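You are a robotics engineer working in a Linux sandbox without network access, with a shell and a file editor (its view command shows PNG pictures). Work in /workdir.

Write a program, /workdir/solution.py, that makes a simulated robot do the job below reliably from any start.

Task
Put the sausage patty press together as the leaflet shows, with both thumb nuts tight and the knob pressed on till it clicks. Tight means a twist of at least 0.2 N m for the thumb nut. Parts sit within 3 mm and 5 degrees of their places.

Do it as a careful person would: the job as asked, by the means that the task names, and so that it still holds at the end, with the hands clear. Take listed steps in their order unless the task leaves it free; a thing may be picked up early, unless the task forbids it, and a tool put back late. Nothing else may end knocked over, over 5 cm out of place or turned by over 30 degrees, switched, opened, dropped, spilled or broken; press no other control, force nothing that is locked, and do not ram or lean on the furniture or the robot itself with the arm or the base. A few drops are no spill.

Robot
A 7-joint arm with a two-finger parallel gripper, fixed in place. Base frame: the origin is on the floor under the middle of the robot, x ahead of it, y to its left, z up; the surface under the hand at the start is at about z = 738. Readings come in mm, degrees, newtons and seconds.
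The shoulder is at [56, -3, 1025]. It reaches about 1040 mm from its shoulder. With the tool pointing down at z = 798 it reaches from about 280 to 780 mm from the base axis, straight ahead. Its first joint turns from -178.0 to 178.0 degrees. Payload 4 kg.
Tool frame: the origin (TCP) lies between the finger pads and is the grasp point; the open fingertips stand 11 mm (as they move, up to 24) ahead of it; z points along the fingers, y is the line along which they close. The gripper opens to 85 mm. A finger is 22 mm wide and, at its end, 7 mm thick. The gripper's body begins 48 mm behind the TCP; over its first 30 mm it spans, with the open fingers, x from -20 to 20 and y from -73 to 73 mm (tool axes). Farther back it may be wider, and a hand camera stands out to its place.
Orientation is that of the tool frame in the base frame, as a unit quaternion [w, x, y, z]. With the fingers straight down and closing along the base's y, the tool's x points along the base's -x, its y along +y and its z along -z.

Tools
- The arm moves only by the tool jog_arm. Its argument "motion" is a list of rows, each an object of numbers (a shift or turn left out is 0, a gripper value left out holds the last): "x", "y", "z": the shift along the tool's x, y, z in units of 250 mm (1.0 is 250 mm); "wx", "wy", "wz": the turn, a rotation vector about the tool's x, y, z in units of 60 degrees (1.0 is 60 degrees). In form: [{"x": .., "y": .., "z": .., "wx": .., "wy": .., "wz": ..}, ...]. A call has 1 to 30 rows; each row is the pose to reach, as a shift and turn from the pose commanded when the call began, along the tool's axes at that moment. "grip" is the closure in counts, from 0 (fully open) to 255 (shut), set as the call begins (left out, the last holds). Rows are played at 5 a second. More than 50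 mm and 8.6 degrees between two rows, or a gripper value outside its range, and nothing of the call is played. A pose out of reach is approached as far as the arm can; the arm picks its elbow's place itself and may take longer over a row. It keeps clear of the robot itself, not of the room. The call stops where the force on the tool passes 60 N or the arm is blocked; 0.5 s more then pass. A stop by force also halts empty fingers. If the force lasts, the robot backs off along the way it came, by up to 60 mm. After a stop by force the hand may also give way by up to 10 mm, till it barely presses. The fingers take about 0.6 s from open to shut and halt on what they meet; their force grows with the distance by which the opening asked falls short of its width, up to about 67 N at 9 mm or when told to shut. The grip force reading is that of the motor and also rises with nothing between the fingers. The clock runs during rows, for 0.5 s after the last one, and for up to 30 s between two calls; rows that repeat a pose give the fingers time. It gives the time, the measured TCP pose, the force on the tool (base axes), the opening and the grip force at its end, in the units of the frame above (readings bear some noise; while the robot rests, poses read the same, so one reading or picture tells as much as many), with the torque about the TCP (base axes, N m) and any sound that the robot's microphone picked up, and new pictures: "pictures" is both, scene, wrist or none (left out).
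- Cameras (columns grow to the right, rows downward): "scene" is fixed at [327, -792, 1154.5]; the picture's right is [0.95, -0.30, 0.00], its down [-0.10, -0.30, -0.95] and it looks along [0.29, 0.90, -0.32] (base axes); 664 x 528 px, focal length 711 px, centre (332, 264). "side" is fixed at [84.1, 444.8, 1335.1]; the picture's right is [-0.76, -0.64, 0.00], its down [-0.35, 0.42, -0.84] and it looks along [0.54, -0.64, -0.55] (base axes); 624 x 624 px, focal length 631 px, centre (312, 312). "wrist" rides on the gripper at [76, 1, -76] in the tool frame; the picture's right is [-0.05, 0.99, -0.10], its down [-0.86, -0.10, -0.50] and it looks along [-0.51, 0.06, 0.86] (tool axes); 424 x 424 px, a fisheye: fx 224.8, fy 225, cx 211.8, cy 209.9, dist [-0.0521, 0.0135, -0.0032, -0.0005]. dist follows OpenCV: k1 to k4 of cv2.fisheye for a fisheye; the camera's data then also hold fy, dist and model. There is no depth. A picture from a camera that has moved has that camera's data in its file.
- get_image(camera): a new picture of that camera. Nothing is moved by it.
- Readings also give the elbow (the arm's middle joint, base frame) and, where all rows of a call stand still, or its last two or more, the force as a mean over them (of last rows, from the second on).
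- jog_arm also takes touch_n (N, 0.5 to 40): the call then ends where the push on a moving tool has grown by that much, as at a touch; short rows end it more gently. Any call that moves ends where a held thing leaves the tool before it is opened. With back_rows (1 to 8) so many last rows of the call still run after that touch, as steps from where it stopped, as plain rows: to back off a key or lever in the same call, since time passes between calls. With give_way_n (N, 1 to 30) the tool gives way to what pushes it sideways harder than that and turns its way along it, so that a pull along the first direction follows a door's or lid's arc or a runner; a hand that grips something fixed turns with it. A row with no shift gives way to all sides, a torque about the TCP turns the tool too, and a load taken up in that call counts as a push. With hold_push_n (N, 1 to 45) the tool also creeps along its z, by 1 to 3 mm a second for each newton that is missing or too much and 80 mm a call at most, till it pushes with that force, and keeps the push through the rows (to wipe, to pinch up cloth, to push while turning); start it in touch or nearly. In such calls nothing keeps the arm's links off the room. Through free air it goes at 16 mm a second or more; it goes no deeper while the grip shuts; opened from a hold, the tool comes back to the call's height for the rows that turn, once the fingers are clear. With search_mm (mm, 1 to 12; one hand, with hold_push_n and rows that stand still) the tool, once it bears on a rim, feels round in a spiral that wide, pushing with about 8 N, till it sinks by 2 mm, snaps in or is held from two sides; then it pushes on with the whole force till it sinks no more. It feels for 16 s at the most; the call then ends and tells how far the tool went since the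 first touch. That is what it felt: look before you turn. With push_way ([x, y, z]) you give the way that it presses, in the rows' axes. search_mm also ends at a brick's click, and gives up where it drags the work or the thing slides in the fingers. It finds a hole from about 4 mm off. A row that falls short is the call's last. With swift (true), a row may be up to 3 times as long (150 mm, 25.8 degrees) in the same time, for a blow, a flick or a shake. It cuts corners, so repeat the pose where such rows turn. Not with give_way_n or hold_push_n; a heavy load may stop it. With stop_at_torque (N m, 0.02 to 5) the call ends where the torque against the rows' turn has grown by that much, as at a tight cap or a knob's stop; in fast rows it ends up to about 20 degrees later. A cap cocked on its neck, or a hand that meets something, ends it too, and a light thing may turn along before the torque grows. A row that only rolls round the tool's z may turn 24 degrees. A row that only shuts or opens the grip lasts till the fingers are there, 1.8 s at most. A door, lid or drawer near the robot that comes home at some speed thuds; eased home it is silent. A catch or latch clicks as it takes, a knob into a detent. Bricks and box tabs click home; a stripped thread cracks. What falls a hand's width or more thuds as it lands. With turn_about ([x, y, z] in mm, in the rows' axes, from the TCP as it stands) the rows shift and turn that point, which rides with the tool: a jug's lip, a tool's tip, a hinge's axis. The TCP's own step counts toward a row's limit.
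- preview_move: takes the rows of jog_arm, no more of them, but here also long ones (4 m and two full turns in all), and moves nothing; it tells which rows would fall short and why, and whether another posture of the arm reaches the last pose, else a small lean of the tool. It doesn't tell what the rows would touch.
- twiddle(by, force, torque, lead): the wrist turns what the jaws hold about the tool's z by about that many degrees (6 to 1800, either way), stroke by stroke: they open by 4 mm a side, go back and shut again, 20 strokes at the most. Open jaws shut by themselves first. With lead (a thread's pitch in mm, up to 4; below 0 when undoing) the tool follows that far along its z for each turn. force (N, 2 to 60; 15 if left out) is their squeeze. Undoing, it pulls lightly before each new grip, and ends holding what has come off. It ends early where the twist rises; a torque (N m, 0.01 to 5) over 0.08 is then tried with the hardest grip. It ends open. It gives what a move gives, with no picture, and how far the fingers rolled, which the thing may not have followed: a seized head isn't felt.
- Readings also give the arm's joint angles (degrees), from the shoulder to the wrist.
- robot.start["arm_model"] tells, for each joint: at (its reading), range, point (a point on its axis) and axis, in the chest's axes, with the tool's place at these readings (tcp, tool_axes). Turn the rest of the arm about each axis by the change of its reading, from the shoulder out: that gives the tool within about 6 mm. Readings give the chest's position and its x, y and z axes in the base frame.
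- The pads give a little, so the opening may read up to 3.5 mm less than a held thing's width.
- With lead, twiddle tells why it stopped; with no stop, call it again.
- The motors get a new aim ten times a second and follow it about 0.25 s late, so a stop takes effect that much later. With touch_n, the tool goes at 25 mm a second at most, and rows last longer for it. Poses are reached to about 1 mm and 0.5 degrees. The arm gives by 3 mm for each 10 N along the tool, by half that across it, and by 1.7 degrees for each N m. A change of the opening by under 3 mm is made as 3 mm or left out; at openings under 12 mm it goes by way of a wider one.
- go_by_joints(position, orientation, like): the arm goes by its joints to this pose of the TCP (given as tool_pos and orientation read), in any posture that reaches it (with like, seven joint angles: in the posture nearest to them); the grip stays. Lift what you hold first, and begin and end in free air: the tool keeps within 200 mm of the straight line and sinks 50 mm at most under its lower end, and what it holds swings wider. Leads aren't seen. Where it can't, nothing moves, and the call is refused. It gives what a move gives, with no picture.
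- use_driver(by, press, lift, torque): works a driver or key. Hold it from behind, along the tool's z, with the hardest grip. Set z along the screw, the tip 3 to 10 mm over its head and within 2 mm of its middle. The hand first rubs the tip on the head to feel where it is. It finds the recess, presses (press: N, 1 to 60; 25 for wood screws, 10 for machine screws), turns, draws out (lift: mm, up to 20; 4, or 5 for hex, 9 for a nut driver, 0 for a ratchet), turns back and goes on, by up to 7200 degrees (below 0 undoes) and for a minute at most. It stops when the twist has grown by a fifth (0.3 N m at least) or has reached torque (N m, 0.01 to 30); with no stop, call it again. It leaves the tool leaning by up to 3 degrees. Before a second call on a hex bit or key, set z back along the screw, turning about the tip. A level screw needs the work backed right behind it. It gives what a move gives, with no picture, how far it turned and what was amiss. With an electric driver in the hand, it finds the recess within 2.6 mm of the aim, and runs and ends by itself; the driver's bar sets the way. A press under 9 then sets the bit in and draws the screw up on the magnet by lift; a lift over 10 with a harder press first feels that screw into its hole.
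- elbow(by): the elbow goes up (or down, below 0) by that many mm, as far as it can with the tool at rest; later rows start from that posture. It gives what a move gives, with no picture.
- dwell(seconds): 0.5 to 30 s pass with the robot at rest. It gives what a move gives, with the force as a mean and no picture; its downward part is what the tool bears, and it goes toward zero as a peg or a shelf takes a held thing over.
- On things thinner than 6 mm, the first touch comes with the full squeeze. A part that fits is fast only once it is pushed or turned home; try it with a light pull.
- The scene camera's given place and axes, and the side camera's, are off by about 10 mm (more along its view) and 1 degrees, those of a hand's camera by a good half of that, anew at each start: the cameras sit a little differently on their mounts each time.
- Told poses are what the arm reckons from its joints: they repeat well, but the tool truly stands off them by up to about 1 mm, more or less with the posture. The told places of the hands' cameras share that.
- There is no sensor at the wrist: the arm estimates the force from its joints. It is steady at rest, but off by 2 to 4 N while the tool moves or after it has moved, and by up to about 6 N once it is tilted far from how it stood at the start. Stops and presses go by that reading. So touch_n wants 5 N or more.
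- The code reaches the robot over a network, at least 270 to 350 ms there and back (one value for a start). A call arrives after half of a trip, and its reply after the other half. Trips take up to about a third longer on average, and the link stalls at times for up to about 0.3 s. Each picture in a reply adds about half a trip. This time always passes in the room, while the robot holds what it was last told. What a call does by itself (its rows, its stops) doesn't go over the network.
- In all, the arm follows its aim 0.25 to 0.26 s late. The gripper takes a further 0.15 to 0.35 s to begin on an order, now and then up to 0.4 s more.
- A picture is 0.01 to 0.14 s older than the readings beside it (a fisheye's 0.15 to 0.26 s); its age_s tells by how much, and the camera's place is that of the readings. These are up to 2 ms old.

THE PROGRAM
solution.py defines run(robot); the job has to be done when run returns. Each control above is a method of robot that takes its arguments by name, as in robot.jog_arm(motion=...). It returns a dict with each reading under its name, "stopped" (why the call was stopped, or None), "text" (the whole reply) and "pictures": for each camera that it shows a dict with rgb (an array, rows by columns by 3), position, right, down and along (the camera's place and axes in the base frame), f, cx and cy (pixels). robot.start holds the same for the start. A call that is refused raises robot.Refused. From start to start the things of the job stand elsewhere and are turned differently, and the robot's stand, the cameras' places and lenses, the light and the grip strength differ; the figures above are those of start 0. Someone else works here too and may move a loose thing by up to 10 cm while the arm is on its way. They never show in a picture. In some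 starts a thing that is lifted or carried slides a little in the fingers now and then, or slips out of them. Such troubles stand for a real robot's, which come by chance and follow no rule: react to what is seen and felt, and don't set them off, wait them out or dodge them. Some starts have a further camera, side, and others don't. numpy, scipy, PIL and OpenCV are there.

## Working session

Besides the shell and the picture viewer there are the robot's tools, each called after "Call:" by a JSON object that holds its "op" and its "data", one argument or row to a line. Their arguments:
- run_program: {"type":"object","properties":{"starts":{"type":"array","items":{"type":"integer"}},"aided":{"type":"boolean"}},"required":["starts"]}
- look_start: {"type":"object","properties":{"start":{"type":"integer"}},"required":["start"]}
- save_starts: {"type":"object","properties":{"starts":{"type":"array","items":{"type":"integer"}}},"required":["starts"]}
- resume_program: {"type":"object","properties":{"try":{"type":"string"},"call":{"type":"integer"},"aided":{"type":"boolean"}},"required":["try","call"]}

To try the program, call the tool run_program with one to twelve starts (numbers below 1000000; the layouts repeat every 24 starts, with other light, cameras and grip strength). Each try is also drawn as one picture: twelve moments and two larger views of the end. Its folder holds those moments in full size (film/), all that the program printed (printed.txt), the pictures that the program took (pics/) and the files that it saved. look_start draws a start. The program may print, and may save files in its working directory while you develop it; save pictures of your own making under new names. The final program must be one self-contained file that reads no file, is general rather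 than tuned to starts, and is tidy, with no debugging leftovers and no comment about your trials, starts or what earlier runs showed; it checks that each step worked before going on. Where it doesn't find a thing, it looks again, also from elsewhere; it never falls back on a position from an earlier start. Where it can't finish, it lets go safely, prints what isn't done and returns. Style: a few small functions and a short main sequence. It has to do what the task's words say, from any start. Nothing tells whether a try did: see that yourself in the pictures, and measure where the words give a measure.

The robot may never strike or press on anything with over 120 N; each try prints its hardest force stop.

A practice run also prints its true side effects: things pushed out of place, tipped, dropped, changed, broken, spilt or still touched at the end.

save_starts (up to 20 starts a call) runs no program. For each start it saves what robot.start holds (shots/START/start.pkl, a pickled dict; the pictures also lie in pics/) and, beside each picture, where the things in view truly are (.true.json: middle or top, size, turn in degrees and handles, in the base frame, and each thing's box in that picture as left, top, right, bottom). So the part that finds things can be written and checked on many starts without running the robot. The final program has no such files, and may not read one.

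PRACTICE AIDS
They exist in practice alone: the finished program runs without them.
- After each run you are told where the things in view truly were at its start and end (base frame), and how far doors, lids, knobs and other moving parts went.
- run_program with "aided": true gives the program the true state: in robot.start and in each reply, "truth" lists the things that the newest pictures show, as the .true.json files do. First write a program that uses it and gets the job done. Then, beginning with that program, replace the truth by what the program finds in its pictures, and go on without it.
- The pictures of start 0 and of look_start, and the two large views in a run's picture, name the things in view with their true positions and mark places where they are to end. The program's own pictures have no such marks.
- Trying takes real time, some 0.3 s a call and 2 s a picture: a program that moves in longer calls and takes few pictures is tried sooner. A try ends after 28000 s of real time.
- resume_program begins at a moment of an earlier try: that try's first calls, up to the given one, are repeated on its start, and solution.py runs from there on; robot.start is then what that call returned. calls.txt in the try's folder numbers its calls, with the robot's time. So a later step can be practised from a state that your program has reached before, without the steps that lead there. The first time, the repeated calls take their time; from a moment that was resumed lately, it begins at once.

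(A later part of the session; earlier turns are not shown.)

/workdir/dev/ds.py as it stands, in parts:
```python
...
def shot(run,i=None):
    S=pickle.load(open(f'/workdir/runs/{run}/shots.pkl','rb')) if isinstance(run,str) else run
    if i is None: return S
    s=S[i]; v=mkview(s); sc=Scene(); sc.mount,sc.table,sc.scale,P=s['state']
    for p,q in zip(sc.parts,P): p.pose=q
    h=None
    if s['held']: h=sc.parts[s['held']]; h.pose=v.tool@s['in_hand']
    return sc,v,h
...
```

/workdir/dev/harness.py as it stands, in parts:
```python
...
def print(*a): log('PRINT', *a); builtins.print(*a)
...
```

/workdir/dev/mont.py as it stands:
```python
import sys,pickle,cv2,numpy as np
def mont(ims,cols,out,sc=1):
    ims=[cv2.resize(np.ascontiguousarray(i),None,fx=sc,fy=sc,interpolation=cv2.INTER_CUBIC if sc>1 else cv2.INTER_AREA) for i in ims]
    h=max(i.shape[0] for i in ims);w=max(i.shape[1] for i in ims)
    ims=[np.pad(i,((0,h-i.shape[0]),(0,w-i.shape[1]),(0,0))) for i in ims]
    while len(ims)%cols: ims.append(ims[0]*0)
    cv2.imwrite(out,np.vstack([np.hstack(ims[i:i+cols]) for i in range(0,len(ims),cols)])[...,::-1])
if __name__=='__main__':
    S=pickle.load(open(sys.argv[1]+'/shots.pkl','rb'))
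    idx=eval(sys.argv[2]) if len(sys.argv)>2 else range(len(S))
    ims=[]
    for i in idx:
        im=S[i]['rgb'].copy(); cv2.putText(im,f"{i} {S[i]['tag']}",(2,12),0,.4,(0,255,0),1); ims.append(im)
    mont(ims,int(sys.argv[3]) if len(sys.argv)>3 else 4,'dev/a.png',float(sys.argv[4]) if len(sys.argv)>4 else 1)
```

Call:
{"op": "run_program", "data": {
  "starts": [1031,1032,1040,1043,1050,1044],
  "aided": true
}}

```text
start 1031: the program ran to its end; ended at 2927 s after 1458 calls; force stops 0; side effects: none; picture: runs/050_start1031/film.png
truly, at the start (base frame, mm): press base middle [523.0, 157.0, 801.0], turned 59.0 degrees; grooved disc middle [483.0, 24.0, 755.0], turned -108.0 degrees; patty ring middle [673.0, 284.0, 766.0], turned 1.0 degrees; plunger middle [472.0, 329.0, 801.0], turned 66.0 degrees; cross bar middle [736.0, 110.0, 756.0], turned 71.0 degrees; thumb nut middle [546.0, 376.0, 757.0], turned 113.0 degrees; thumb nut middle [544.0, -25.0, 757.0], turned 42.0 degrees; press knob middle [663.0, -48.0, 766.0], turned -87.0 degrees; sausage patty middle [615.0, -137.0, 760.0], turned -149.0 degrees; sausage patty middle [691.0, -129.0, 760.0], turned -79.0 degrees; small sheet pan middle [695.0, -167.0, 753.0], turned -84.0 degrees; biscuit bottom middle [623.0, -215.0, 760.0], turned -174.0 degrees; sausage patty middle [768.0, -120.0, 760.0], turned -9.0 degrees; biscuit bottom middle [700.0, -206.0, 760.0], turned -104.0 degrees; biscuit bottom middle [776.0, -198.0, 760.0], turned -34.0 degrees
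truly, at the end (base frame, mm): press base middle [523.0, 157.0, 801.0], turned 59.0 degrees; grooved disc middle [523.0, 157.0, 772.0], turned -139.0 degrees; patty ring middle [524.0, 157.0, 784.0], turned -10.0 degrees; plunger middle [524.0, 157.0, 831.0], turned 51.0 degrees; cross bar middle [837.0, 93.0, 762.0], turned 78.0 degrees; thumb nut middle [546.0, 376.0, 757.0], turned 113.0 degrees; thumb nut middle [544.0, -25.0, 757.0], turned 42.0 degrees; press knob middle [663.0, -48.0, 766.0], turned -87.0 degrees; sausage patty middle [615.0, -137.0, 760.0], turned -149.0 degrees; sausage patty middle [691.0, -129.0, 760.0], turned -79.0 degrees
Trying again: the patty ring has slid in the fingers.
Trying again: the held thing left the tool.
Trying again: the cross bar could not be gripped.
Trying again: the cross bar could not be gripped.
Trying again: the cross bar could not be gripped.
Trying again: the cross bar could not be gripped.
Trying again: the cross bar could not be gripped.
Trying again: the cross bar could not be gripped.
Trying again: the cross bar could not be gripped.
Trying again: the cross bar could not be gripped.
Trying again: the cross bar could not be gripped.
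Trying again: the cross bar could not be gripped.
Trying again: the cross bar could not be gripped.
Trying again: the cross bar could not be gripped.
Trying again: the cross bar could not be gripped.
Not done: the cross bar could not be put on. Parts not on the press: cross bar, first thumb nut, second thumb nut, knob.

start 1032: the program ran to its end; ended at 917 s after 305 calls; force stops 0; side effects: none; picture: runs/050_start1032/film.png
truly, at the start (base frame, mm): press base middle [533.0, 10.0, 790.0], turned -160.0 degrees; grooved disc middle [713.0, 87.0, 745.0], turned 108.0 degrees; patty ring middle [731.0, -54.0, 755.0], turned -10.0 degrees; plunger middle [526.0, 171.0, 790.0], turned 13.0 degrees; cross bar middle [695.0, -231.0, 745.0], turned 3.0 degrees; thumb nut middle [431.0, -124.0, 746.0], turned -105.0 degrees; thumb nut middle [565.0, -123.0, 746.0], turned -166.0 degrees; press knob middle [632.0, -111.0, 755.0], turned -117.0 degrees; sausage patty middle [579.0, -387.0, 748.0], turned -137.0 degrees; biscuit bottom middle [602.0, -460.0, 749.0], turned -162.0 degrees; sausage patty middle [651.0, -364.0, 748.0], turned -67.0 degrees; small sheet pan middle [663.0, -400.0, 742.0], turned -72.0 degrees
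truly, at the end (base frame, mm): press base middle [540.0, 13.0, 790.0], turned 179.0 degrees; grooved disc middle [540.0, 13.0, 762.0], turned -177.0 degrees; patty ring middle [541.0, 13.0, 773.0], turned 19.0 degrees; plunger middle [541.0, 13.0, 819.0], turned -19.0 degrees; cross bar middle [540.0, 13.0, 821.0], turned 0.0 degrees; thumb nut middle [597.0, 13.0, 836.0], turned -171.0 degrees; thumb nut middle [482.0, 14.0, 836.0], turned 146.0 degrees; press knob middle [541.0, 13.0, 876.0], turned -103.0 degrees
The press is put together: both nuts are tight and the knob has clicked.

start 1040: the program ran to its end; ended at 2800 s after 1382 calls; force stops 0; side effects: none; picture: runs/050_start1040/film.png
truly, at the start (base frame, mm): press base middle [623.0, 203.0, 798.0], turned -89.0 degrees; grooved disc middle [748.0, 144.0, 754.0], turned -155.0 degrees; patty ring middle [486.0, 330.0, 764.0], turned -125.0 degrees; plunger middle [490.0, 537.0, 798.0], turned -11.0 degrees; cross bar middle [679.0, 380.0, 754.0], turned -100.0 degrees; thumb nut middle [497.0, 190.0, 755.0], turned 7.0 degrees; thumb nut middle [568.0, 457.0, 755.0], turned -169.0 degrees; press knob middle [595.0, 545.0, 764.0], turned 90.0 degrees; sausage patty middle [568.0, -13.0, 757.0], turned -165.0 degrees; biscuit bottom middle [554.0, -89.0, 759.0], turned 170.0 degrees; sausage patty middle [647.0, -27.0, 757.0], turned -95.0 degrees; small sheet pan middle [640.0, -65.0, 751.0], turned -100.0 degrees; biscuit bottom middle [633.0, -103.0, 759.0], turned -120.0 degrees; sausage patty middle [726.0, -41.0, 757.0], turned -25.0 degrees
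truly, at the end (base frame, mm): press base middle [623.0, 203.0, 798.0], turned -89.0 degrees; grooved disc middle [623.0, 202.0, 770.0], turned 119.0 degrees; patty ring middle [623.0, 202.0, 781.0], turned -124.0 degrees; plunger middle [623.0, 201.0, 826.0], turned -40.0 degrees; cross bar middle [471.0, 326.0, 760.0], turned -151.0 degrees; thumb nut middle [497.0, 190.0, 755.0], turned 7.0 degrees; thumb nut middle [568.0, 457.0, 755.0], turned -169.0 degrees; press knob middle [595.0, 545.0, 764.0], turned 90.0 degrees; leaflet middle [891.0, 304.0, 871.0], turned -86.0 degrees; sausage patty middle [647.0, -27.0, 757.0], turned -95.0 degrees; sausage patty middle [726.0, -41.0, 757.0], turned -25.0 degrees; sausage patty middle [568.0, -13.0, 757.0], turned -165.0 degrees; small sheet pan middle [640.0, -65.0, 751.0], turned -100.0 degrees; biscuit bottom middle [633.0, -103.0, 759.0], turned -120.0 degrees; biscuit bottom middle [713.0, -117.0, 759.0], turned -50.0 degrees; biscuit bottom middle [554.0, -89.0, 759.0], turned 170.0 degrees
Trying again: the cross bar has slid in the fingers.
Trying again: the held thing left the tool.
Trying again: the cross bar is nowhere to be seen.
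Trying again: the cross bar is nowhere to be seen.
Trying again: the cross bar is nowhere to be seen.
Trying again: the cross bar is nowhere to be seen.
Trying again: the cross bar is nowhere to be seen.
Trying again: the cross bar is nowhere to be seen.
Trying again: the cross bar is nowhere to be seen.
Trying again: the cross bar is nowhere to be seen.
Trying again: the cross bar is nowhere to be seen.
Trying again: the cross bar is nowhere to be seen.
Trying again: the cross bar is nowhere to be seen.
Trying again: the cross bar is nowhere to be seen.
Not done: the cross bar could not be put on. Parts not on the press: cross bar, first thumb nut, second thumb nut, knob.

start 1043: the program ran to its end; ended at 951 s after 359 calls; force stops 0; side effects: none; picture: runs/050_start1043/film.png
truly, at the start (base frame, mm): press base middle [452.0, 352.0, 794.0], turned -22.0 degrees; grooved disc middle [624.0, 333.0, 750.0], turned 13.0 degrees; patty ring middle [712.0, 209.0, 760.0], turned 155.0 degrees; plunger middle [733.0, 481.0, 794.0], turned 120.0 degrees; cross bar middle [717.0, 45.0, 750.0], turned 128.0 degrees; thumb nut middle [635.0, 461.0, 751.0], turned -115.0 degrees; thumb nut middle [496.0, -32.0, 751.0], turned -71.0 degrees; press knob middle [564.0, 236.0, 760.0], turned -19.0 degrees
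truly, at the end (base frame, mm): press base middle [467.0, 371.0, 794.0], turned -49.0 degrees; grooved disc middle [468.0, 371.0, 766.0], turned -77.0 degrees; patty ring middle [467.0, 372.0, 777.0], turned 136.0 degrees; plunger middle [468.0, 372.0, 822.0], turned 117.0 degrees; cross bar middle [468.0, 371.0, 824.0], turned 131.0 degrees; thumb nut middle [431.0, 412.0, 838.0], turned -149.0 degrees; thumb nut middle [504.0, 329.0, 838.0], turned 178.0 degrees; press knob middle [468.0, 372.0, 877.0], turned 37.0 degrees
The press is put together: both nuts are tight and the knob has clicked.

start 1050: the program ran to its end; ended at 943 s after 330 calls; force stops 0; side effects: none; picture: runs/050_start1050/film.png
truly, at the start (base frame, mm): press base middle [603.0, 271.0, 800.0], turned -104.0 degrees; grooved disc middle [659.0, 400.0, 754.0], turned 120.0 degrees; patty ring middle [490.0, 365.0, 765.0], turned 179.0 degrees; plunger middle [723.0, 541.0, 800.0], turned -4.0 degrees; cross bar middle [715.0, 191.0, 755.0], turned -77.0 degrees; thumb nut middle [591.0, 405.0, 756.0], turned -5.0 degrees; thumb nut middle [504.0, 90.0, 756.0], turned -171.0 degrees; press knob middle [470.0, 189.0, 765.0], turned 47.0 degrees; sausage patty middle [586.0, 10.0, 759.0], turned -172.0 degrees; biscuit bottom middle [564.0, -61.0, 759.0], turned 163.0 degrees; sausage patty middle [660.0, -13.0, 759.0], turned -102.0 degrees; small sheet pan middle [649.0, -48.0, 752.0], turned -107.0 degrees; biscuit bottom middle [638.0, -84.0, 759.0], turned -127.0 degrees
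truly, at the end (base frame, mm): press base middle [613.0, 280.0, 800.0], turned -128.0 degrees; grooved disc middle [613.0, 280.0, 772.0], turned 81.0 degrees; patty ring middle [613.0, 280.0, 783.0], turned -129.0 degrees; plunger middle [613.0, 281.0, 830.0], turned -28.0 degrees; cross bar middle [613.0, 281.0, 832.0], turned -128.0 degrees; thumb nut middle [649.0, 326.0, 847.0], turned 103.0 degrees; thumb nut middle [576.0, 235.0, 847.0], turned -93.0 degrees; press knob middle [613.0, 281.0, 888.0], turned 70.0 degrees; sausage patty middle [586.0, 10.0, 759.0], turned -172.0 degrees; sausage patty middle [660.0, -13.0, 759.0], turned -102.0 degrees; leaflet middle [895.0, 253.0, 873.0], turned -86.0 degrees; biscuit bottom middle [564.0, -61.0, 759.0], turned 163.0 degrees; small sheet pan middle [649.0, -48.0, 752.0], turned -107.0 degrees; sausage patty middle [734.0, -36.0, 759.0], turned -32.0 degrees; biscuit bottom middle [638.0, -84.0, 759.0], turned -127.0 degrees
The press is put together: both nuts are tight and the knob has clicked.

start 1044: the program ran to its end; ended at 953 s after 344 calls; force stops 0; side effects: none; picture: runs/050_start1044/film.png
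truly, at the start (base frame, mm): press base middle [560.0, -13.0, 791.0], turned -172.0 degrees; grooved disc middle [640.0, 110.0, 745.0], turned -113.0 degrees; patty ring middle [712.0, 162.0, 756.0], turned 79.0 degrees; plunger middle [501.0, 132.0, 791.0], turned 2.0 degrees; cross bar middle [712.0, -23.0, 745.0], turned -72.0 degrees; thumb nut middle [626.0, 375.0, 746.0], turned 155.0 degrees; thumb nut middle [564.0, 224.0, 746.0], turned 148.0 degrees; press knob middle [691.0, 240.0, 756.0], turned -48.0 degrees; sausage patty middle [588.0, -198.0, 748.0], turned -156.0 degrees; sausage patty middle [665.0, -200.0, 748.0], turned -86.0 degrees; biscuit bottom middle [586.0, -272.0, 750.0], turned 179.0 degrees; small sheet pan middle [664.0, -236.0, 742.0], turned -91.0 degrees; biscuit bottom middle [663.0, -273.0, 750.0], turned -111.0 degrees; sausage patty middle [742.0, -201.0, 748.0], turned -16.0 degrees; biscuit bottom middle [741.0, -275.0, 750.0], turned -41.0 degrees; freezer tray middle [538.0, -469.0, 745.0], turned -119.0 degrees
truly, at the end (base frame, mm): press base middle [560.0, -13.0, 791.0], turned -172.0 degrees; grooved disc middle [560.0, -13.0, 762.0], turned -90.0 degrees; patty ring middle [561.0, -12.0, 774.0], turned 117.0 degrees; plunger middle [561.0, -12.0, 821.0], turned -19.0 degrees; cross bar middle [561.0, -12.0, 823.0], turned 8.0 degrees; thumb nut middle [502.0, -21.0, 838.0], turned 38.0 degrees; thumb nut middle [618.0, -4.0, 838.0], turned 70.0 degrees; press knob middle [561.0, -12.0, 879.0], turned -70.0 degrees; sausage patty middle [588.0, -198.0, 748.0], turned -156.0 degrees; sausage patty middle [665.0, -200.0, 748.0], turned -86.0 degrees; biscuit bottom middle [586.0, -272.0, 750.0], turned 179.0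 degrees; small sheet pan middle [664.0, -236.0, 742.0], turned -91.0 degrees; biscuit bottom middle [663.0, -273.0, 750.0], turned -111.0 degrees; sausage patty middle [742.0, -201.0, 748.0], turned -16.0 degrees
Trying again: the plunger has slid in the fingers.
The press is put together: both nuts are tight and the knob has clicked.
```

```bash
cd /workdir/dev; for d in ../runs/050_*; do echo $d $(grep WRENCH $d/log.txt | sed 's/WRENCH//; s/rel//g; s/base /b/g' | tr '\n' ';'); done; cat p1_model.py
```

```text
../runs/050_start1031
../runs/050_start1032 11 2 0.23 -29 b-161 -> -33 b-168; 6 10 0.19 -33 b-168 -> -34 b-169; 6 20 0.20 -34 b-169 -> -34 b-169; 11 2 0.09 17 b-170 -> 11 b-174; 6 10 0.32 11 b-174 -> 10 b-179; 6 20 0.33 10 b-179 -> 10 b179;
../runs/050_start1040
../runs/050_start1043 11 2 0.22 -120 b-23 -> -129 b-24; 6 10 0.24 -129 b-24 -> -132 b-25; 6 20 0.22 -132 b-25 -> -132 b-25; 11 2 0.28 -132 b-25 -> -132 b-34; 6 10 0.36 -132 b-34 -> -133 b-38; 6 20 0.25 -133 b-38 -> -133 b-43; 11 2 -0.05 -87 b-42 -> -95 b-43; 6 10 0.31 -95 b-43 -> -98 b-46; 6 20 0.38 -98 b-46 -> -100 b-49;
../runs/050_start1044 11 2 0.35 -135 b-172 -> -146 b-172; 6 10 0.37 -146 b-172 -> -150 b-172; 6 20 0.34 -150 b-172 -> -150 b-172; 11 2 0.43 -103 b-172 -> -113 b-172; 6 10 0.65 -113 b-172 -> -118 b-172; 6 20 0.54 -118 b-172 -> -118 b-172;
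../runs/050_start1050 11 2 -0.11 45 b-104 -> 38 b-108; 6 10 0.24 38 b-108 -> 37 b-113; 6 20 0.05 37 b-113 -> 35 b-117; 11 2 0.16 -118 b-117 -> -124 b-122; 6 10 0.34 -124 b-122 -> -126 b-125; 6 20 0.49 -126 b-125 -> -129 b-128;
"""Puts the patty press together: disc, ring, plunger, cross bar, two thumb nuts, knob.

The parts are found by fitting their outlines to pictures of the wrist camera, whose mount is
calibrated on them first. Lengths are in mm, angles in degrees, poses are 4 x 4 matrices.
"""
from itertools import cycle, product

import cv2
import numpy as np
from scipy import ndimage
from scipy.optimize import linear_sum_assignment
from scipy.spatial import ConvexHull, cKDTree
from scipy.spatial.transform import Rotation

norm = np.linalg.norm


# ---------------------------------------------------------------- poses

def shift(x=0.0, y=0.0, z=0.0):
    pose = np.eye(4)
    pose[:3, 3] = x, y, z
    return pose


def turn(x=0.0, y=0.0, z=0.0):
    pose = np.eye(4)
    pose[:3, :3] = cv2.Rodrigues(np.radians([x, y, z]))[0]
    return pose


def inverse(pose):
    return np.linalg.inv(pose)


def moved(pose, points):
    return np.asarray(points) @ pose[:3, :3].T + pose[:3, 3]


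def origin(pose):
    return pose[:3, 3].copy()


def with_origin(pose, point):
    return shift(*(point - origin(pose))) @ pose


def twist(pose):
    """The shift and the rotation vector of a pose."""
    return np.r_[origin(pose), Rotation.from_matrix(pose[:3, :3]).as_rotvec(degrees=True)]


def from_twist(values):
    return shift(*values[:3]) @ turn(*values[3:])


def heading(vector):
    return np.degrees(np.arctan2(vector[1], vector[0]))


def wrap(angle, period=360):
    return (angle + period / 2) % period - period / 2


# ---------------------------------------------------------------- shapes

class Shape:
    """A part at nominal size, upright, with its origin under its middle.

    solids: (x, half length, half width, profile); a profile of (radius, z) is swept round that rectangle.
    circles: (x, radius, z, facing) of holes and grooves.
    tint: weights of log R, G, B whose sum is higher on the part than around it.
    tilts: those at which it can rest on the table.
    convincing: the rating that a sighting of it needs.
    """

    def __init__(self, solids, circles, tint, tilts=(0,), convincing=1.7):
        self.solids = [(x, a, b, np.array(profile, float)) for x, a, b, profile in solids]
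        self.tint, self.tilts, self.convincing, self.round = tint, tilts, convincing, solids[0][1] == 0
        self.height = max(profile[-1, 1] for *_, profile in self.solids)
        edges = [edge for solid in self.solids for edge in self.solid_edges(*solid)]
        edges += [self.rim(x, 0, 0, r, z, (0, up), (0, up), True) for x, r, z, up in circles]
        self.points, self.tangents, self.left, self.right, self.sharp = map(np.concatenate, zip(*edges))

    @staticmethod
    def rim(x, a, b, r, z, below, above, sharp):
        """Points of a level edge, their tangents and the normals of the two faces that meet there."""
        if a:
            long, short = np.linspace(-a, a, int(a)), np.linspace(-b, b, int(b))
            sides = [(a, v, 0) for v in short] + [(u, b, 1) for u in long]
            u, v, quarter = np.array(sides + [(-u, -v, k + 2) for u, v, k in sides]).T
            angle = quarter * np.pi / 2
        else:
            angle = np.linspace(0, 2 * np.pi, 2 * int(10 + 2 * r), endpoint=False)
            u = v = 0 * angle
        out, up = np.c_[np.cos(angle), np.sin(angle), 0 * angle], np.array([0, 0, 1])
        return (np.c_[x + u, v, z + 0 * u] + r * out, np.cross(up, out), below[0] * out + below[1] * up,
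                above[0] * out + above[1] * up, np.full(len(u), sharp))

    def solid_edges(self, x, a, b, profile):
        """The rims of a solid and, on a round one, the lines up its side that may form its outline."""
        steps = np.diff(profile, axis=0)
        normals = np.vstack([(0, -1), steps[:, ::-1] * (1, -1) / norm(steps, axis=1)[:, None], (0, 1)])
        for (r, z), below, above in zip(profile, normals, normals[1:]):
            yield self.rim(x, a, b, r, z, below, above, below @ above < 0.5)
        for start, step, normal in zip(profile, steps, normals[1:] if a == 0 else []):
            for share in np.arange(0.7, norm(step), 2) / norm(step):
                points, tangents, out, _, sharp = self.rim(x, 0, 0, *(start + share * step), normal, normal, False)
                spread = tangents * np.tan(np.pi / len(points))
                yield points, np.cross(out, tangents), out - spread, out + spread, sharp

    def distance(self, points):
        """Rough distance to the surface, below 0 inside."""
        x, y, z = np.moveaxis(points, -1, 0)
        gaps = []
        for middle, a, b, profile in self.solids:
            radius = np.hypot(np.maximum(abs(x - middle) - a, 0), np.maximum(abs(y) - b, 0))
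            ends = np.maximum(profile[0, 1] - z, z - profile[-1, 1])
            gaps.append(np.maximum(radius - np.interp(z, profile[:, 1], profile[:, 0]), ends))
        return np.min(gaps, axis=0)


RED, PALE, STEEL, DARK, BRASS = (1, -1, 0), (-2, 0, 2), (-3, 2, 0), (-1, 0, 0), (0, 1, -1)
POST_X, PLATE_TOP, POST_TOP, BAR_TOP, STUD_TOP = 60, 18, 80, 94, 108
BASE = Shape([(0, 80, 45, [(1, 0), (3.2, 1.7), (4.5, 4), (4.6, 14.7), (3.5, 16.6), (1, PLATE_TOP)]),
              (0, 0, 0, [(4.5, PLATE_TOP), (4.5, 21), (3.5, 22)])]
             + [(x, 0, 0, profile) for x in (-POST_X, POST_X)
                for profile in ([(7, PLATE_TOP), (7, POST_TOP)], [(4, POST_TOP), (4, STUD_TOP - 2), (3, STUD_TOP)])],
             [], RED)
DISC = Shape([(0, 0, 0, [(26, 0), (26, 12)])], [(0, 5.5, 0, -1)], PALE, (0, 90, 180))
RING = Shape([(0, 0, 0, [(30, 0), (30, 36)])], [(0, 26.7, 36, 1), (0, 27, 0, -1)], STEEL, (0, 90))
PLUNGER = Shape([(0, 0, 0, [(24.5, 0), (25.8, 1.2), (26, 11)]), (0, 0, 0, [(6, 12), (6, 107), (5, 108)])],
                [(0, 5.8, 107.3, 1)], PALE, (0, 102), convincing=1.4)
BAR = Shape([(0, 79, 13, [(1, 0), (1, 14)])],
            [(x, r, 14, 1) for x, r in ((-POST_X, 4.3), (0, 6.3), (POST_X, 4.3))], RED)
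NUT = Shape([(0, 0, 0, [(14.5, 4), (14.5, 16)]), (0, 0, 0, [(9, 0), (9, 4)])],
            [(0, 4, 16, 1), (0, 4.4, 0, -1)], BRASS, (0, 90, 180))
KNOB = Shape([(0, 0, 0, [(10.5, 0), (10.5, 12), (19.5, 18.5), (19.5, 30), (12.5, 35)])],
             [(0, 6.5, 0, -1)], DARK, (0, 64, 90, 180))


class Part:
    """seat: its place on the base; entry: how far above it the part first meets the press;
    width, grip: what the fingers span, and at what height on the part. All at nominal size."""

    def __init__(self, name, shape, seat, entry, width, grip):
        self.name, self.shape, self.seat, self.entry, self.width, self.grip = name, shape, seat, entry, width, grip
        self.pose = None

    def hull(self, scene):
        return moved(self.pose, scene.scale * self.shape.points[::5])

    def middle(self, scene):
        return moved(self.pose, (0, 0, scene.scale * self.shape.height / 2))

    def either_way_up(self, scene):
        flipped = self.pose @ shift(z=scene.scale * self.shape.height) @ turn(x=180)
        return [self.pose, flipped] if 180 in self.shape.tilts else [self.pose]

    def upright(self):
        return self.pose[2, 2] > 0.98


def press_parts():
    """The base, then the other parts in the leaflet's order."""
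    nut_start = STUD_TOP - 6.3
    return [Part("base", BASE, (0, 0, 0), 0, 14, 60),
            Part("grooved disc", DISC, (0, 0, PLATE_TOP), 5, 52, 9),
            Part("patty ring", RING, (0, 0, PLATE_TOP), 13, 60, 22),
            Part("plunger", PLUNGER, (0, 0, 31), 23, 12, 80),
            Part("cross bar", BAR, (0, 0, POST_TOP), 59, 28, 7),
            Part("first thumb nut", NUT, (-POST_X, 0, nut_start), 7, 29, 12),
            Part("second thumb nut", NUT, (POST_X, 0, nut_start), 7, 29, 12),
            Part("knob", KNOB, (0, 0, 128), 11, 39.5, 24)]


# ---------------------------------------------------------------- the hand

CAMERA = np.array([76, 0, -76])


def tip_length(opening):
    """How far the fingertips stand ahead of the TCP: they swing on links as they close."""
    return np.sqrt(57.15 ** 2 - (opening / 2 - 5) ** 2) - 32.7 + opening / 140


def hand_distance(points, opening):
    """Rough distance of points in the tool frame to the fingers, their links and the gripper's body."""
    x, y, z = np.moveaxis(points, -1, 0)
    x, y, back = abs(x), abs(y), tip_length(opening) - z
    fingers = np.max([x - 11, opening / 2 - y, y - opening / 2 - 7 - 0.3 * np.maximum(back, 0), -back, back - 40], 0)
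    hollow = np.minimum(np.interp(z, (-48, -22), (5 + opening / 4.5, opening / 2)) - y, z + 48)
    links = np.max([x - 20, 0.7 * (y - opening / 2 + 18 - back), y - 73, 36 - back, hollow], 0)
    return np.minimum(fingers, links)


def wrist_distance(points):
    """Rough distance of points in the tool frame to the camera and the wrist."""
    barrel = np.maximum(norm(points[:, :2], axis=1) - 55, points[:, 2] + 72)
    return np.minimum(barrel, norm(points - CAMERA - (9, 0, -14), axis=1) - 30)


def hand_corners(opening):
    """Outermost points of the fingertips, the links, the wrist and the camera, in the tool frame."""
    rings = [(11, opening / 2 + 7, tip_length(opening)), (20, 73, -45), (55, 30, -72), (45, 45, -310)]
    corners = [(i * x, j * y, z) for x, y, z in rings for i in (-1, 1) for j in (-1, 1)]
    return np.array(corners + [CAMERA + (18, j * 18, 4) for j in (-1, 1)])
```

```bash
cd /workdir/dev && cat p3_find.py
```

```text
# ---------------------------------------------------------------- finding parts

CELL = 2.5
DOUBTFUL, BORNE_OUT = 0.3, 0.4


def clarity(scene, view, points):
    """How well a picture shows these points: best from near and from above."""
    rays = origin(scene.camera(view)) - points
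    return scene.in_sight(view, points) * (200 * rays[..., 2] ** 2 / norm(rays, axis=-1) ** 3) ** 3


def best_views(scene, views, part):
    rated = [(clarity(scene, view, part.hull(scene)).mean(), view) for view in views]
    return [view for rating, view in sorted(rated, key=lambda pair: -pair[0])[:3] if rating > 0]


def level_grid(centre, radius, height, step):
    steps = np.arange(-radius, radius + 1, step)
    return np.dstack(np.meshgrid(centre[0] + steps, centre[1] + steps, height))


def from_above(scene, views, grid):
    """The pictures blended on a level grid, and the cells that any of them shows."""
    colours = [sample(view.vivid, scene.pixels(view, grid)) for view in views]
    weights = np.array([cv2.resize(clarity(scene, view, grid[2::4, 2::4]), grid.shape[:2]) for view in views])
    return np.float32(np.average(colours, 0, np.stack([weights ** 2 + 1e-12] * 3, -1))), weights.max(0) > 1e-3


def resting(scene, part, tilt, yaw=0):
    """The part's pose when it rests with its middle over the origin."""
    pose = turn(z=yaw) @ turn(y=tilt) @ shift(z=-scene.scale * part.shape.height / 2)
    return shift(z=-moved(pose, scene.scale * part.shape.points)[:, 2].min()) @ pose


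def likeness(scene, part, tints, edges):
    """For each cell of a blend, how much a patch with the part's footprint and tint stands out there."""
    columns = np.array([level_grid((0, 0), 46 * CELL, z, CELL) for z in range(2, 32, 4)])
    patch = np.uint8(scene.distance(part, columns).min(0) < 0.5)
    core, rim = cv2.erode(patch, None), cv2.dilate(patch, None, iterations=3) - patch
    contrast = cv2.filter2D(tints, -1, core / core.sum() - rim / rim.sum())
    model = edge_directions(np.float32(np.dstack([patch + 0.3 * core] * 3)) * 4)
    outline = sum(cv2.filter2D(edges[..., k], -1, model[..., k]) for k in (0, 1)) / norm(model, axis=2).sum()
    return (contrast > 0.12) * (outline + 0.5 * np.minimum(contrast, 0.5))


def likely_poses(scene, views, part, near, radius, tilt=0):
    """The poses, at the level of the point near, where the part's likeness is highest, with their likeness."""
    size = scene.scale * part.shape.solids[0][3].max(0)
    grid = level_grid(near, radius + 90, near[2] + (size[0] if tilt % 180 else size[1] - 1), CELL)
    colours, allowed = from_above(scene, views, grid)
    tints, edges = np.log(colours + 10) @ part.shape.tint, edge_directions(colours)
    allowed &= abs(grid - near).max(2) < radius
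    for other in scene.others(*scene.group(part)):
        allowed &= scene.distance(other, level_grid(near, radius + 90, near[2] + 14, CELL)) > 8
    headings = range(0, 180, 4) if not part.shape.round else range(0, 360, 10) if tilt % 180 else [0]
    poses, scores = [resting(scene, part, tilt, yaw) for yaw in headings], []
    for part.pose in poses:
        scores.append(likeness(scene, part, tints, edges))
    score, best = np.max(scores, 0) * allowed, np.argmax(scores, 0)
    peaks = np.argwhere((score == ndimage.maximum_filter(score, 11)) & (score > 0.01))
    peaks = sorted(map(tuple, peaks), key=lambda cell: -score[cell])[:1 + radius // 45]
    return [(shift(*grid[cell][:2], near[2]) @ poses[best[cell]], score[cell]) for cell in peaks]


def settle(scene, views, part, reach, angles=None, pivot=None):
    """Shifts a part level by up to reach, and turns it, to where the pictures show it; gives its support."""
    angles = angles or ((0,) if part.shape.round else range(-4, 5))
    middle, start, votes = (pivot or part).middle(scene), part.pose, []
    offsets = level_grid((0, 0), reach, 0, 1.5).reshape(-1, 3)

    def apply(values):
        part.pose = shift(*middle + (*values[:2], 0)) @ turn(z=values[2]) @ shift(*-middle) @ start
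        if part is scene.base:
            scene.restack()

    for angle in angles:
        apply((0, 0, angle))
        votes.append(scene.support(views, part, offsets))
    i, j = np.unravel_index(np.argmax(votes), np.shape(votes))
    best = np.r_[offsets[j, :2], angles[i]]
    scene.fit(views, scene.group(part), lambda values: apply(best + values), (3, 3, min(max(angles), 3)), (2.5, 1.5))
    return scene.support(views, part)[0]


def likeliest(scene, views, part, poses):
    """Settles a part from each of these poses and keeps the one that explains the most edges."""
    rated = []
    for part.pose in poses:
        beyond_chance = settle(scene, views, part, 6) - 0.35
        rated.append((beyond_chance * sum(len(scene.outline(view, part)[0]) for view in views), part.pose))
    part.pose = max(rated, key=lambda pair: pair[0])[1]


def prop_up(scene, views, part):
    """Lets a part that touches another rise and tilt, if the pictures bear that out better."""
    middle, flat, before = shift(*part.middle(scene)), part.pose, scene.support(views, part)[0]

    def apply(values):
        part.pose = middle @ from_twist(values) @ inverse(middle) @ flat

    gaps = [scene.distance(other, part.hull(scene)).min() for other in scene.others(part)]
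    if part is not scene.base and min(gaps) < 4:
        scene.fit(views, [part], apply, (5, 5, 8, 12, 12, 12), (8, 6, 4, 3, 2, 1.5))
        if scene.support(views, part)[0] < max(before, BORNE_OUT) + 0.1:
            part.pose = flat
    return scene.support(views, part)[0]


def sightings(scene, views, part, near, radius, tilts=(0,)):
    """Rating, middle and pose of each spot where the pictures may show the part."""
    found, last = [], part.pose
    for tilt in tilts:
        for part.pose, score in likely_poses(scene, views, part, near, radius, tilt):
            clearest = best_views(scene, views, part)
            settle(scene, clearest, part, 9, range(0, 360, 10) if tilt % 180 else None)
            support = prop_up(scene, clearest, part)
            if support > BORNE_OUT:
                found.append((score + support + scene.precision(clearest, part), part.middle(scene), part.pose))
    part.pose = last
    return found


def seat_sighting(scene, views, part):
    """Rating, middle and pose of the part, supposing that it sits on its seat."""
    last, part.pose = part.pose, scene.seat(part)
    support = settle(scene, best_views(scene, views, part), part, 3)
    seen = part.shape.convincing + support - 0.5, part.middle(scene), part.pose
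    part.pose = last
    return seen


def stray_sightings(scene, views, part, spot, radius):
    """Sightings of a part however it lies, on the table, on the base's plate or on its seat."""
    found = sightings(scene, views, part, (*spot[:2], scene.table), radius, part.shape.tilts)
    plate = moved(scene.base.pose, (0, 0, scene.scale * PLATE_TOP))
    if part is not scene.base and scene.distance(scene.base, np.r_[spot[:2], plate[2]]) < radius:
        found += [seen for seen in sightings(scene, views, part, plate, 89, part.shape.tilts)
                  if scene.distance(scene.base, np.r_[seen[1][:2], plate[2]]) < 20]
        found.append(seat_sighting(scene, views, part))
    return found


def identify(scene, views, parts):
    """Finds the loose parts. Some look alike, so the spots are shared out for the best total rating."""
    near = origin(scene.base.pose)
    found = [(row, *seen) for row, part in enumerate(parts)
             for seen in sightings(scene, views, part, near, 500) if seen[0] > part.shape.convincing]
    spots = np.array([middle for _, _, middle, _ in found])
    ratings, poses = np.zeros((len(parts), len(found))), {}
    for row, rating, middle, pose in sorted(found, key=lambda seen: seen[1]):
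        column = np.argmax(norm((spots - middle)[:, :2], axis=1) < 22)
        ratings[row, column], poses[row, column] = rating, pose
    for row, column in zip(*linear_sum_assignment(ratings, maximize=True)):
        parts[row].pose = poses.get((row, column))
```

```bash
cd /workdir/dev; for s in 1031 1040; do grep -n -B4 -A9 "left the tool\.$" ../runs/050_start$s/log.txt | cut -c1-210 | head -16; done; ls ../runs/050_start1040/film | tail -4; cat ds.py; python3 - <<'EOF'
from ds import *
from PIL import Image
ims=[]
for r in ('050_start1031','050_start1040'):
    S=shot(r); k=[i for i,s in enumerate(S) if s['tag']=='search']
    print(r,k[:24])
EOF
```

```text
69-   settle cross bar v36 0.88->0.89 d(tool) [ 0.3  0.3 -0. ] rot 0.0 err [0.6 0.3 0.6] tilt 0.0/0 yaw -0.4 
70-   #146 jog_arm t 279 {'grip': 255} [736.4, 109.9, 775.8] F [-2.9, -1.9, -0.5] T [0.3, -0.34, -0.19] gap 26.8 j [-14.5  71.1  55.3] None   
71-   settle cross bar v37 0.81->0.90 d(tool) [-0.5  0.7  0. ] rot 0.0 err [ 1.  -0.4  0.6] tilt 0.0/0 yaw -0.5 
72-   #149 jog_arm t 283 {} [737.1, 109.8, 897.2] F [-1.2, -0.6, -0.1] T [0.16, -0.06, -0.31] gap 0.0 j [-14.8  86.2  57. ] stopped in row 6: the held thing left the tool   
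73:  PRINT Trying again: the held thing left the tool.
74-  > let_go call 149
75-   #151 jog_arm t 285 {'grip': 255} [737.3, 110.0, 927.6] F [0.4, -0.7, -1.3] T [0.14, 0.1, -0.14] gap 0.0 j [-14.7  91.8  57.7] None   
76-  > search cross bar call 153
77-   sight cross bar v39 1s 1.97(0.48) [760 102 757] t0; 1.59(0.40) [854 128 757] t0; TRUE [([754.0, 107.0, 762.0], 90)]
78-   sight cross bar v43 1s 1.92(0.47) [757 104 757] t0; TRUE [([754.0, 107.0, 762.0], 90)]
79-   settle cross bar v43 0.45->0.45 d(tool) [-0.2  0.1 -0.1] rot 0.1 err [ 3.2 -3.2 -5.4] tilt 0.0/90 yaw -0.1 
80-  > pick cross bar call 172
81-   settle cross bar v44 0.42->0.50 d(tool) [-5.6  2.7  0.1] rot 0.1 err [ 4.9 -9.2 -5.4] tilt 0.0/90 yaw 0.0 
82-   #179 jog_arm t 346 {'grip': 255} [759.5, 97.7, 776.0] F [-1.4, -0.4, -0.7] T [0.11, 0.02, -0.07] gap 13.5 j [-10.6  77.   69. ] None   
82-   settle cross bar v41 0.89->0.90 d(tool) [0.  0.3 0. ] rot 0.1 err [ 0.4 -0.5  0.2] tilt 0.0/0 yaw -0.2 
83-   #170 jog_arm t 316 {'grip': 255} [474.0, 320.0, 773.0] F [-1.8, 2.4, 0.8] T [-0.62, -0.1, 0.02] gap 25.9 j [-7.4 43.7 -6.3] None   
84-   settle cross bar v42 0.50->0.86 d(tool) [-0.1  1.2  0. ] rot 0.1 err [ 1.1 -0.5  0.2] tilt 0.0/0 yaw -0.4 
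85-   #173 jog_arm t 320 {} [474.5, 320.0, 907.7] F [-1.6, 2.2, 1.1] T [-0.39, -0.13, -0.01] gap 0.0 j [-9.1 62.2 -4.7] stopped in row 6: the held thing left the tool   
86:  PRINT Trying again: the held thing left the tool.
87-  > let_go call 173
88-   #175 jog_arm t 322 {'grip': 255} [474.4, 319.8, 920.0] F [-1.2, 2.4, 1.0] T [-0.46, -0.06, 0.04] gap 0.0 j [-9.2 64.  -4.6] None   
89-  > search cross bar call 177
90-   sight cross bar v44 1s TRUE [([471.0, 326.0, 760.0], 90)]
91-   sight cross bar v44 1s 1.91(0.42) [588 208 771] t0; TRUE [([471.0, 326.0, 760.0], 90)]
92-   settle cross bar v44 0.01->0.03 d(tool) [2.2 3.2 0.6] rot 4.8 err [ 153.5 -129.7   68.4] tilt 0.0/90 yaw 66.6 
93-   sight cross bar v48 0s TRUE [([471.0, 326.0, 760.0], 90)]
94-   sight cross bar v48 1s TRUE [([471.0, 326.0, 760.0], 90)]
95-   settle cross bar v48 -0.06->0.03 d(tool) [3.  3.4 0. ] rot 0.1 err [ 156.5 -128.    68.4] tilt 0.0/90 yaw 62.0 
08_1629s.png
09_2009s.png
10_2604s.png
11_2800s.png
import glob,pickle,json,sys,time
sys.path.insert(0,'/workdir/dev')
from mont import mont
for f in sorted(glob.glob('/workdir/dev/p[0-9]_*.py')): exec(compile(open(f).read(),f,'exec'))
np.set_printoptions(precision=2,suppress=True,linewidth=170)
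NAMES={'press base':'BASE','grooved disc':'DISC','patty ring':'RING','plunger':'PLUNGER','cross bar':'BAR','thumb nut':'NUT','press knob':'KNOB'}
def mkview(s):
    T=shift(*s['p']); T[:3,:3]=s['R']; v=View(s,T,s['gap']); v.tag=s['tag']; v.truth=s['truth']; return v
def load(n):
    d=glob.glob(f'/workdir/runs/0[01][90]_start{n}')[0]
    V=[mkview(s) for s in pickle.load(open(d+'/shots.pkl','rb'))]
    T={}
    for c in('scene','side','wrist'):
        for t in json.load(open(f'/workdir/shots/{n}/pics/000_{c}.true.json'))['things']:
            if t['name'] in NAMES: T[(t['name'],tuple(t['centre']))]=t
    return V,sorted(T.values(),key=lambda t:list(NAMES).index(t['name']))
def draw(sc,v,parts,k=3,box=None):
    im=cv2.resize(np.clip(v.rgb,0,255).astype(np.uint8),None,fx=k,fy=k,interpolation=cv2.INTER_CUBIC)
    for p in parts:
        _,px,n=sc.outline(v,p); b=np.ones(len(px))
        for q,bb in zip(px,b): cv2.circle(im,tuple(np.round(((q+.5)*k-.5)*8).astype(int)),7,(0,255,0) if bb else (0,200,255),-1,cv2.LINE_AA,3)
    if box:
        c,w=box; c=np.clip(np.array(c),w//2,424-w//2).astype(int); im=im[(c[1]-w//2)*k:(c[1]+w//2)*k,(c[0]-w//2)*k:(c[0]+w//2)*k]
    return im
def init(T):
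    sc=Scene(); sc.table=T[0]['foot_top_z'][0]; sc.scale=T[0]['size'][0]/170
    for t,p in zip(T,sc.parts):
        p.pose=shift(*t['centre'][:2],sc.table)@turn(z=t['yaw'])
    return sc
def shot(run,i=None):
    S=pickle.load(open(f'/workdir/runs/{run}/shots.pkl','rb')) if isinstance(run,str) else run
    if i is None: return S
    s=S[i]; v=mkview(s); sc=Scene(); sc.mount,sc.table,sc.scale,P=s['state']
    for p,q in zip(sc.parts,P): p.pose=q
    h=None
    if s['held']: h=sc.parts[s['held']]; h.pose=v.tool@s['in_hand']
    return sc,v,h
def show(run,idx,cols=4,k=1):
    S=shot(run); ims=[]
    for i in idx:
        sc,v,h=shot(S,i); im=draw(sc,v,sc.others(),2); cv2.putText(im,f'{i} {v.tag}',(4,24),0,.9,(0,255,0),2); ims.append(im)
    mont(ims,cols,'/workdir/dev/a.png',k/2)
def full(run,i):
    sc,v,h=shot(run,i); st=pickle.load(open(sorted(glob.glob(f'/workdir/runs/{run}/state*.pkl'),key=lambda f:int(f.split('state')[-1][:-4]))[0],'rb')); sc.free=st[3]
    sc.stack=[p for p in sc.parts[1:] if p is not h and p.pose is not None and norm((origin(p.pose)-origin(sc.seat(p)))*(1,1,.3))<4]
    for p in sc.stack:
        if p.shape is NUT and p.pose[2,3]<sc.seat(p)[2,3]-4: p.seat=(*p.seat[:2],94)
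    return sc,v,h
def calib(n):
    V,T=load(n); sc=Scene(); sc.mount,sc.table,sc.scale,P=pickle.load(open('/workdir/dev/cal.pkl','rb'))[n]
    for p,q in zip(sc.parts,P): p.pose=q
    sc.free=ConvexHull(np.vstack([SHOULDER]+[p.hull(sc) for p in sc.parts])[:,:2]).equations
    return sc,V
050_start1031 [18, 19, 20, 21, 22, 23, 38, 39, 40, 41, 42, 43, 49, 50, 51, 52, 53, 54, 56, 57, 58, 59, 60, 61]
050_start1040 [35, 36, 37, 38, 39, 40, 43, 44, 45, 46, 47, 48, 49, 50, 51, 52, 53, 54, 55, 56, 57, 58, 59, 60]
```

```bash
cd /workdir/dev && python3 - <<'EOF'
from ds import *
ims=[]
for r,idx in (('050_start1031',(38,41,43)),('050_start1040',(42,43,44))):
    S=shot(r)
    ims+=[S[i]['rgb'] for i in idx]
mont(ims,3,'a.png',1)
EOF
grep -h "left the tool  " ../runs/0{26,27,33,36,48,50}_*/log.txt | wc -l; grep -h -B1 "left the tool  " ../runs/0{26,27,33,36,48,50}_*/log.txt | grep -v "^--" | awk 'NR%2==1{a=$2" "$3} NR%2==0{match($0,/row [0-9]+/); print a, substr($0,RSTART,RLENGTH)}' | sort | uniq -c | awk '{printf "%s;", $0}' | tr -s ' '; cat p2_vision.py
```

```text
33
 1 base v12 row 7; 1 base v29 row 8; 5 cross bar row 4; 1 cross bar row 5; 3 cross bar row 6; 3 first thumb row 5; 1 first thumb row 7; 1 grooved disc row 1; 1 grooved disc row 5; 1 knob v73 row 5; 4 let_go call row 1; 2 patty ring row 5; 2 patty ring row 6; 1 plunger v22 row 5; 1 plunger v22 row 6; 2 second thumb row 5; 2 second thumb row 7; 1 set_down call row 6;

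# ---------------------------------------------------------------- vision

FAINT, GLARE = 0.2, 232


class View:
    """A picture of the wrist camera, with the tool's pose and opening. vivid: with more contrast in the glare."""

    def __init__(self, picture, tool, opening):
        self.tool, self.opening = tool, opening
        self.told = shift(*picture["position"])
        self.told[:3, :3] = np.c_[picture["right"], picture["down"], picture["along"]]
        self.focal = np.array([picture["f"], picture.get("fy", picture["f"])])
        self.centre = np.array([picture["cx"], picture["cy"]])
        self.dist = picture["dist"]
        self.rgb = picture["rgb"].astype(np.float32)
        self.vivid = self.rgb + 4 * np.maximum(self.rgb - GLARE, 0)
        self.edges = edge_directions(self.vivid)

    def project(self, points):
        """Pixels of points given in the camera's frame."""
        radius = np.hypot(points[..., 0], points[..., 1]) + 1e-9
        angle = np.minimum(np.arctan2(radius, points[..., 2]), 1.4)
        bent = angle * np.polyval([*self.dist[::-1], 1], angle ** 2)
        return points[..., :2] * (bent / radius)[..., None] * self.focal + self.centre

    def in_frame(self, pixels):
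        size = np.array(self.rgb.shape[1::-1])
        return (abs(pixels - size / 2) < size / 2 - 5).all(-1) & (norm(pixels - self.centre, axis=-1) < 0.52 * size[0])


def sample(image, pixels):
    return cv2.remap(image, pixels.astype(np.float32), None, cv2.INTER_LINEAR, borderMode=cv2.BORDER_REPLICATE)


def edge_directions(rgb):
    """Cosine and sine of twice the direction across each edge, fading out where it is faint."""
    smooth = cv2.GaussianBlur(np.sqrt(rgb + 30), (0, 0), 0.7)
    slope = (cv2.Scharr(smooth, -1, 1, 0) + 1j * cv2.Scharr(smooth, -1, 0, 1)) / 32
    doubled = (slope ** 2).sum(2) / ((abs(slope) ** 2).sum(2) + FAINT ** 2)
    return np.dstack([doubled.real, doubled.imag])


def nearest_edges(view, pixels, normals, reach):
    """Offset along each normal, in pixels, of the clearest edge within reach, and a weight for it."""
    steps = np.arange(-reach - 2, reach + 2.1, 0.25)
    line = pixels[:, None] + steps[:, None] * normals[:, None]
    along = normals[:, None, ::-1] * (1, -1)
    colour = sum(sample(view.rgb, line + k * along) for k in (-1, 0, 1)) / 3
    colour /= np.sqrt(colour.mean(1, keepdims=True) + 30)
    slope = 2 * norm(ndimage.gaussian_filter1d(colour, 2.2, axis=1, order=1), axis=2)
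    before, here, after = slope[:, :-2], slope[:, 1:-1], slope[:, 2:]
    steps = steps[1:-1]
    merit = (here >= before) * (here > after) * (abs(steps) <= reach) * here * np.exp(-(steps / reach) ** 2)
    best = np.arange(len(pixels)), merit.argmax(1)
    fine = (after - before)[best] / np.maximum(2 * here - before - after, 1e-6)[best] / 8
    return steps[best[1]] + np.clip(fine, -0.2, 0.2), (merit[best] > 0) * np.clip(here[best] / 0.5 - 0.2, 0, 1)


class Scene:
    """What is known of the table, the parts and the camera's mount.

    stack: the parts that sit on the base; free: the lines that bound the table between the robot and the parts.
    """

    def __init__(self):
        self.table, self.scale, self.mount = 738.0, 0.96, np.eye(4)
        self.parts = press_parts()
        self.base, self.stack, self.free = self.parts[0], [], []

    def group(self, part):
        """The part and what it carries."""
        return [part] + self.stack * (part is self.base)

    def others(self, *parts):
        return [other for other in self.parts if other not in parts and other.pose is not None]

    def seat(self, part):
        return self.base.pose @ shift(*self.scale * np.array(part.seat))

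    def seated(self, part):
        return part.upright() and norm(origin(part.pose - self.seat(part))) < 3

    def restack(self):
        for part in self.stack:
            part.pose = self.seat(part)

    def camera(self, view):
        return view.told @ self.mount

    def pixels(self, view, points):
        return view.project(moved(inverse(self.camera(view)), points))

    def distance(self, part, points):
        return self.scale * part.shape.distance(moved(inverse(part.pose), points) / self.scale)

    def in_sight(self, view, points):
        """Which points lie in the picture and are not hidden by the hand."""
        to_tool = inverse(view.tool)
        eye, local = moved(to_tool, origin(self.camera(view))), moved(to_tool, points)
        free = view.in_frame(self.pixels(view, points))
        for x in (20, 11, 4, -4, -11):
            share = (eye[0] - x) / np.maximum(eye[0] - local[..., :1], eye[0] - x)
            free &= hand_distance(eye + share * (local - eye), view.opening) > 2
        return free

    def outline(self, view, part):
        """The visible edge points of a part in its own frame, their pixels and their normals in the picture."""
        shape, eye = part.shape, origin(self.camera(view))
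        rays = moved(inverse(part.pose), eye) / self.scale - shape.points
        left, right = (rays * shape.left).sum(1) > 0, (rays * shape.right).sum(1) > 0
        index = np.flatnonzero((left != right) | (shape.sharp & left))
        points = moved(part.pose, self.scale * shape.points[index])
        rays = (eye - points) / norm(eye - points, axis=1)[:, None]
        path = points[:, None] + np.r_[1.5, 3:180:3][:, None] * rays[:, None]
        seen = self.in_sight(view, points) & (self.distance(part, path).min(1) > -0.25)
        for other in self.others(part):
            if norm(path[::8] - origin(other.pose), axis=2).min(initial=999) < 130:
                seen &= self.distance(other, path).min(1) > 0
        index, points = index[seen], points[seen]
        pixels, bounding = self.pixels(view, points), (left != right)[index]
        keep = np.flatnonzero(bounding | (cKDTree(pixels[bounding]).query(pixels)[0] > 3))
        keep = keep[np.unique(pixels[keep] // 2, axis=0, return_index=True)[1]]
        index, points, pixels = index[keep], points[keep], pixels[keep]
        along = self.pixels(view, points + 0.1 * shape.tangents[index] @ part.pose[:3, :3].T) - pixels
        return shape.points[index], pixels, along[:, ::-1] * (1, -1) / (norm(along, axis=1)[:, None] + 1e-12)

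    def match(self, view, part, reach):
        """Pairs a part's outline with edges of the picture."""
        points, pixels, normals = self.outline(view, part)
        offsets, weights = nearest_edges(view, pixels, normals, reach) if len(points) else np.zeros((2, 0))
        return points, pixels + offsets[:, None] * normals, normals, weights

    def misfit(self, view, part, points, edges, normals, _):
        return ((self.pixels(view, moved(part.pose, self.scale * points)) - edges) * normals).sum(1)

    def support(self, views, part, offsets=np.zeros((1, 3))):
        """How well the pictures bear out a part's outline, from about 0 to 1, with the part shifted by each offset."""
        votes = [np.zeros((len(offsets), 8))]
        for view, member in product(views, self.group(part)):
            points, _, normals = self.outline(view, member)
            if len(points):
                pixels = self.pixels(view, moved(member.pose, self.scale * points) + offsets[:, None])
                votes.append((sample(view.edges, pixels) @ (1, 1j) * (normals @ (1, -1j)) ** 2).real)
        return np.hstack(votes).mean(1)

    def precision(self, views, part):
        """The share of a part's outline that meets an edge to within a pixel."""
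        matches = [(view, part, *self.match(view, part, 3)) for view in views]
        hits = sum(match[-1] @ (abs(self.misfit(*match)) < 0.8) for match in matches)
        return hits / (5 + sum(match[-1].sum() for match in matches))

    def fit(self, views, parts, apply, spread, reaches):
        """Finds the values, of about the given spread, with which apply(values) lays the outlines on the edges."""
        values, unit = np.zeros(len(spread)), np.eye(len(spread))
        apply(values)
        for reach in reaches:
            matches = [(view, part, *self.match(view, part, reach)) for view in views for part in parts]
            trust = np.concatenate([match[-1] for match in matches])

            def errors(trial):
                apply(trial * spread)
                return np.concatenate([self.misfit(*match) for match in matches])

            error, step = errors(values), 0 * values
            slopes = np.array([(errors(values + 0.01 * axis) - error) / 0.01 for axis in unit])
            for _ in range(8):
                weighted = slopes * trust / (1 + ((error + step @ slopes) / (0.25 * reach)) ** 2)
                step = -np.linalg.solve(weighted @ slopes.T + unit, weighted @ error + values)
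            values = values + step
            apply(values * spread)

    def calibrate(self, views, parts, reaches):
        """Fits the camera's mount, the table's height, the parts' size and their places on the table together."""
        mount, table, scale, poses = self.mount, self.table, self.scale, [part.pose for part in parts]

        def apply(values):
            self.mount, self.table, self.scale = mount @ from_twist(values[:6]), table + values[6], scale + values[7]
            for part, pose, (x, y, yaw) in zip(parts, poses, values[8:].reshape(-1, 3)):
                part.pose = shift(x, y, values[6]) @ pose @ turn(z=yaw)

        self.fit(views, parts, apply, [4, 4, 4, 0.7, 0.7, 0.7, 10, 0.04] + [10, 10, 5] * len(parts), reaches)
```

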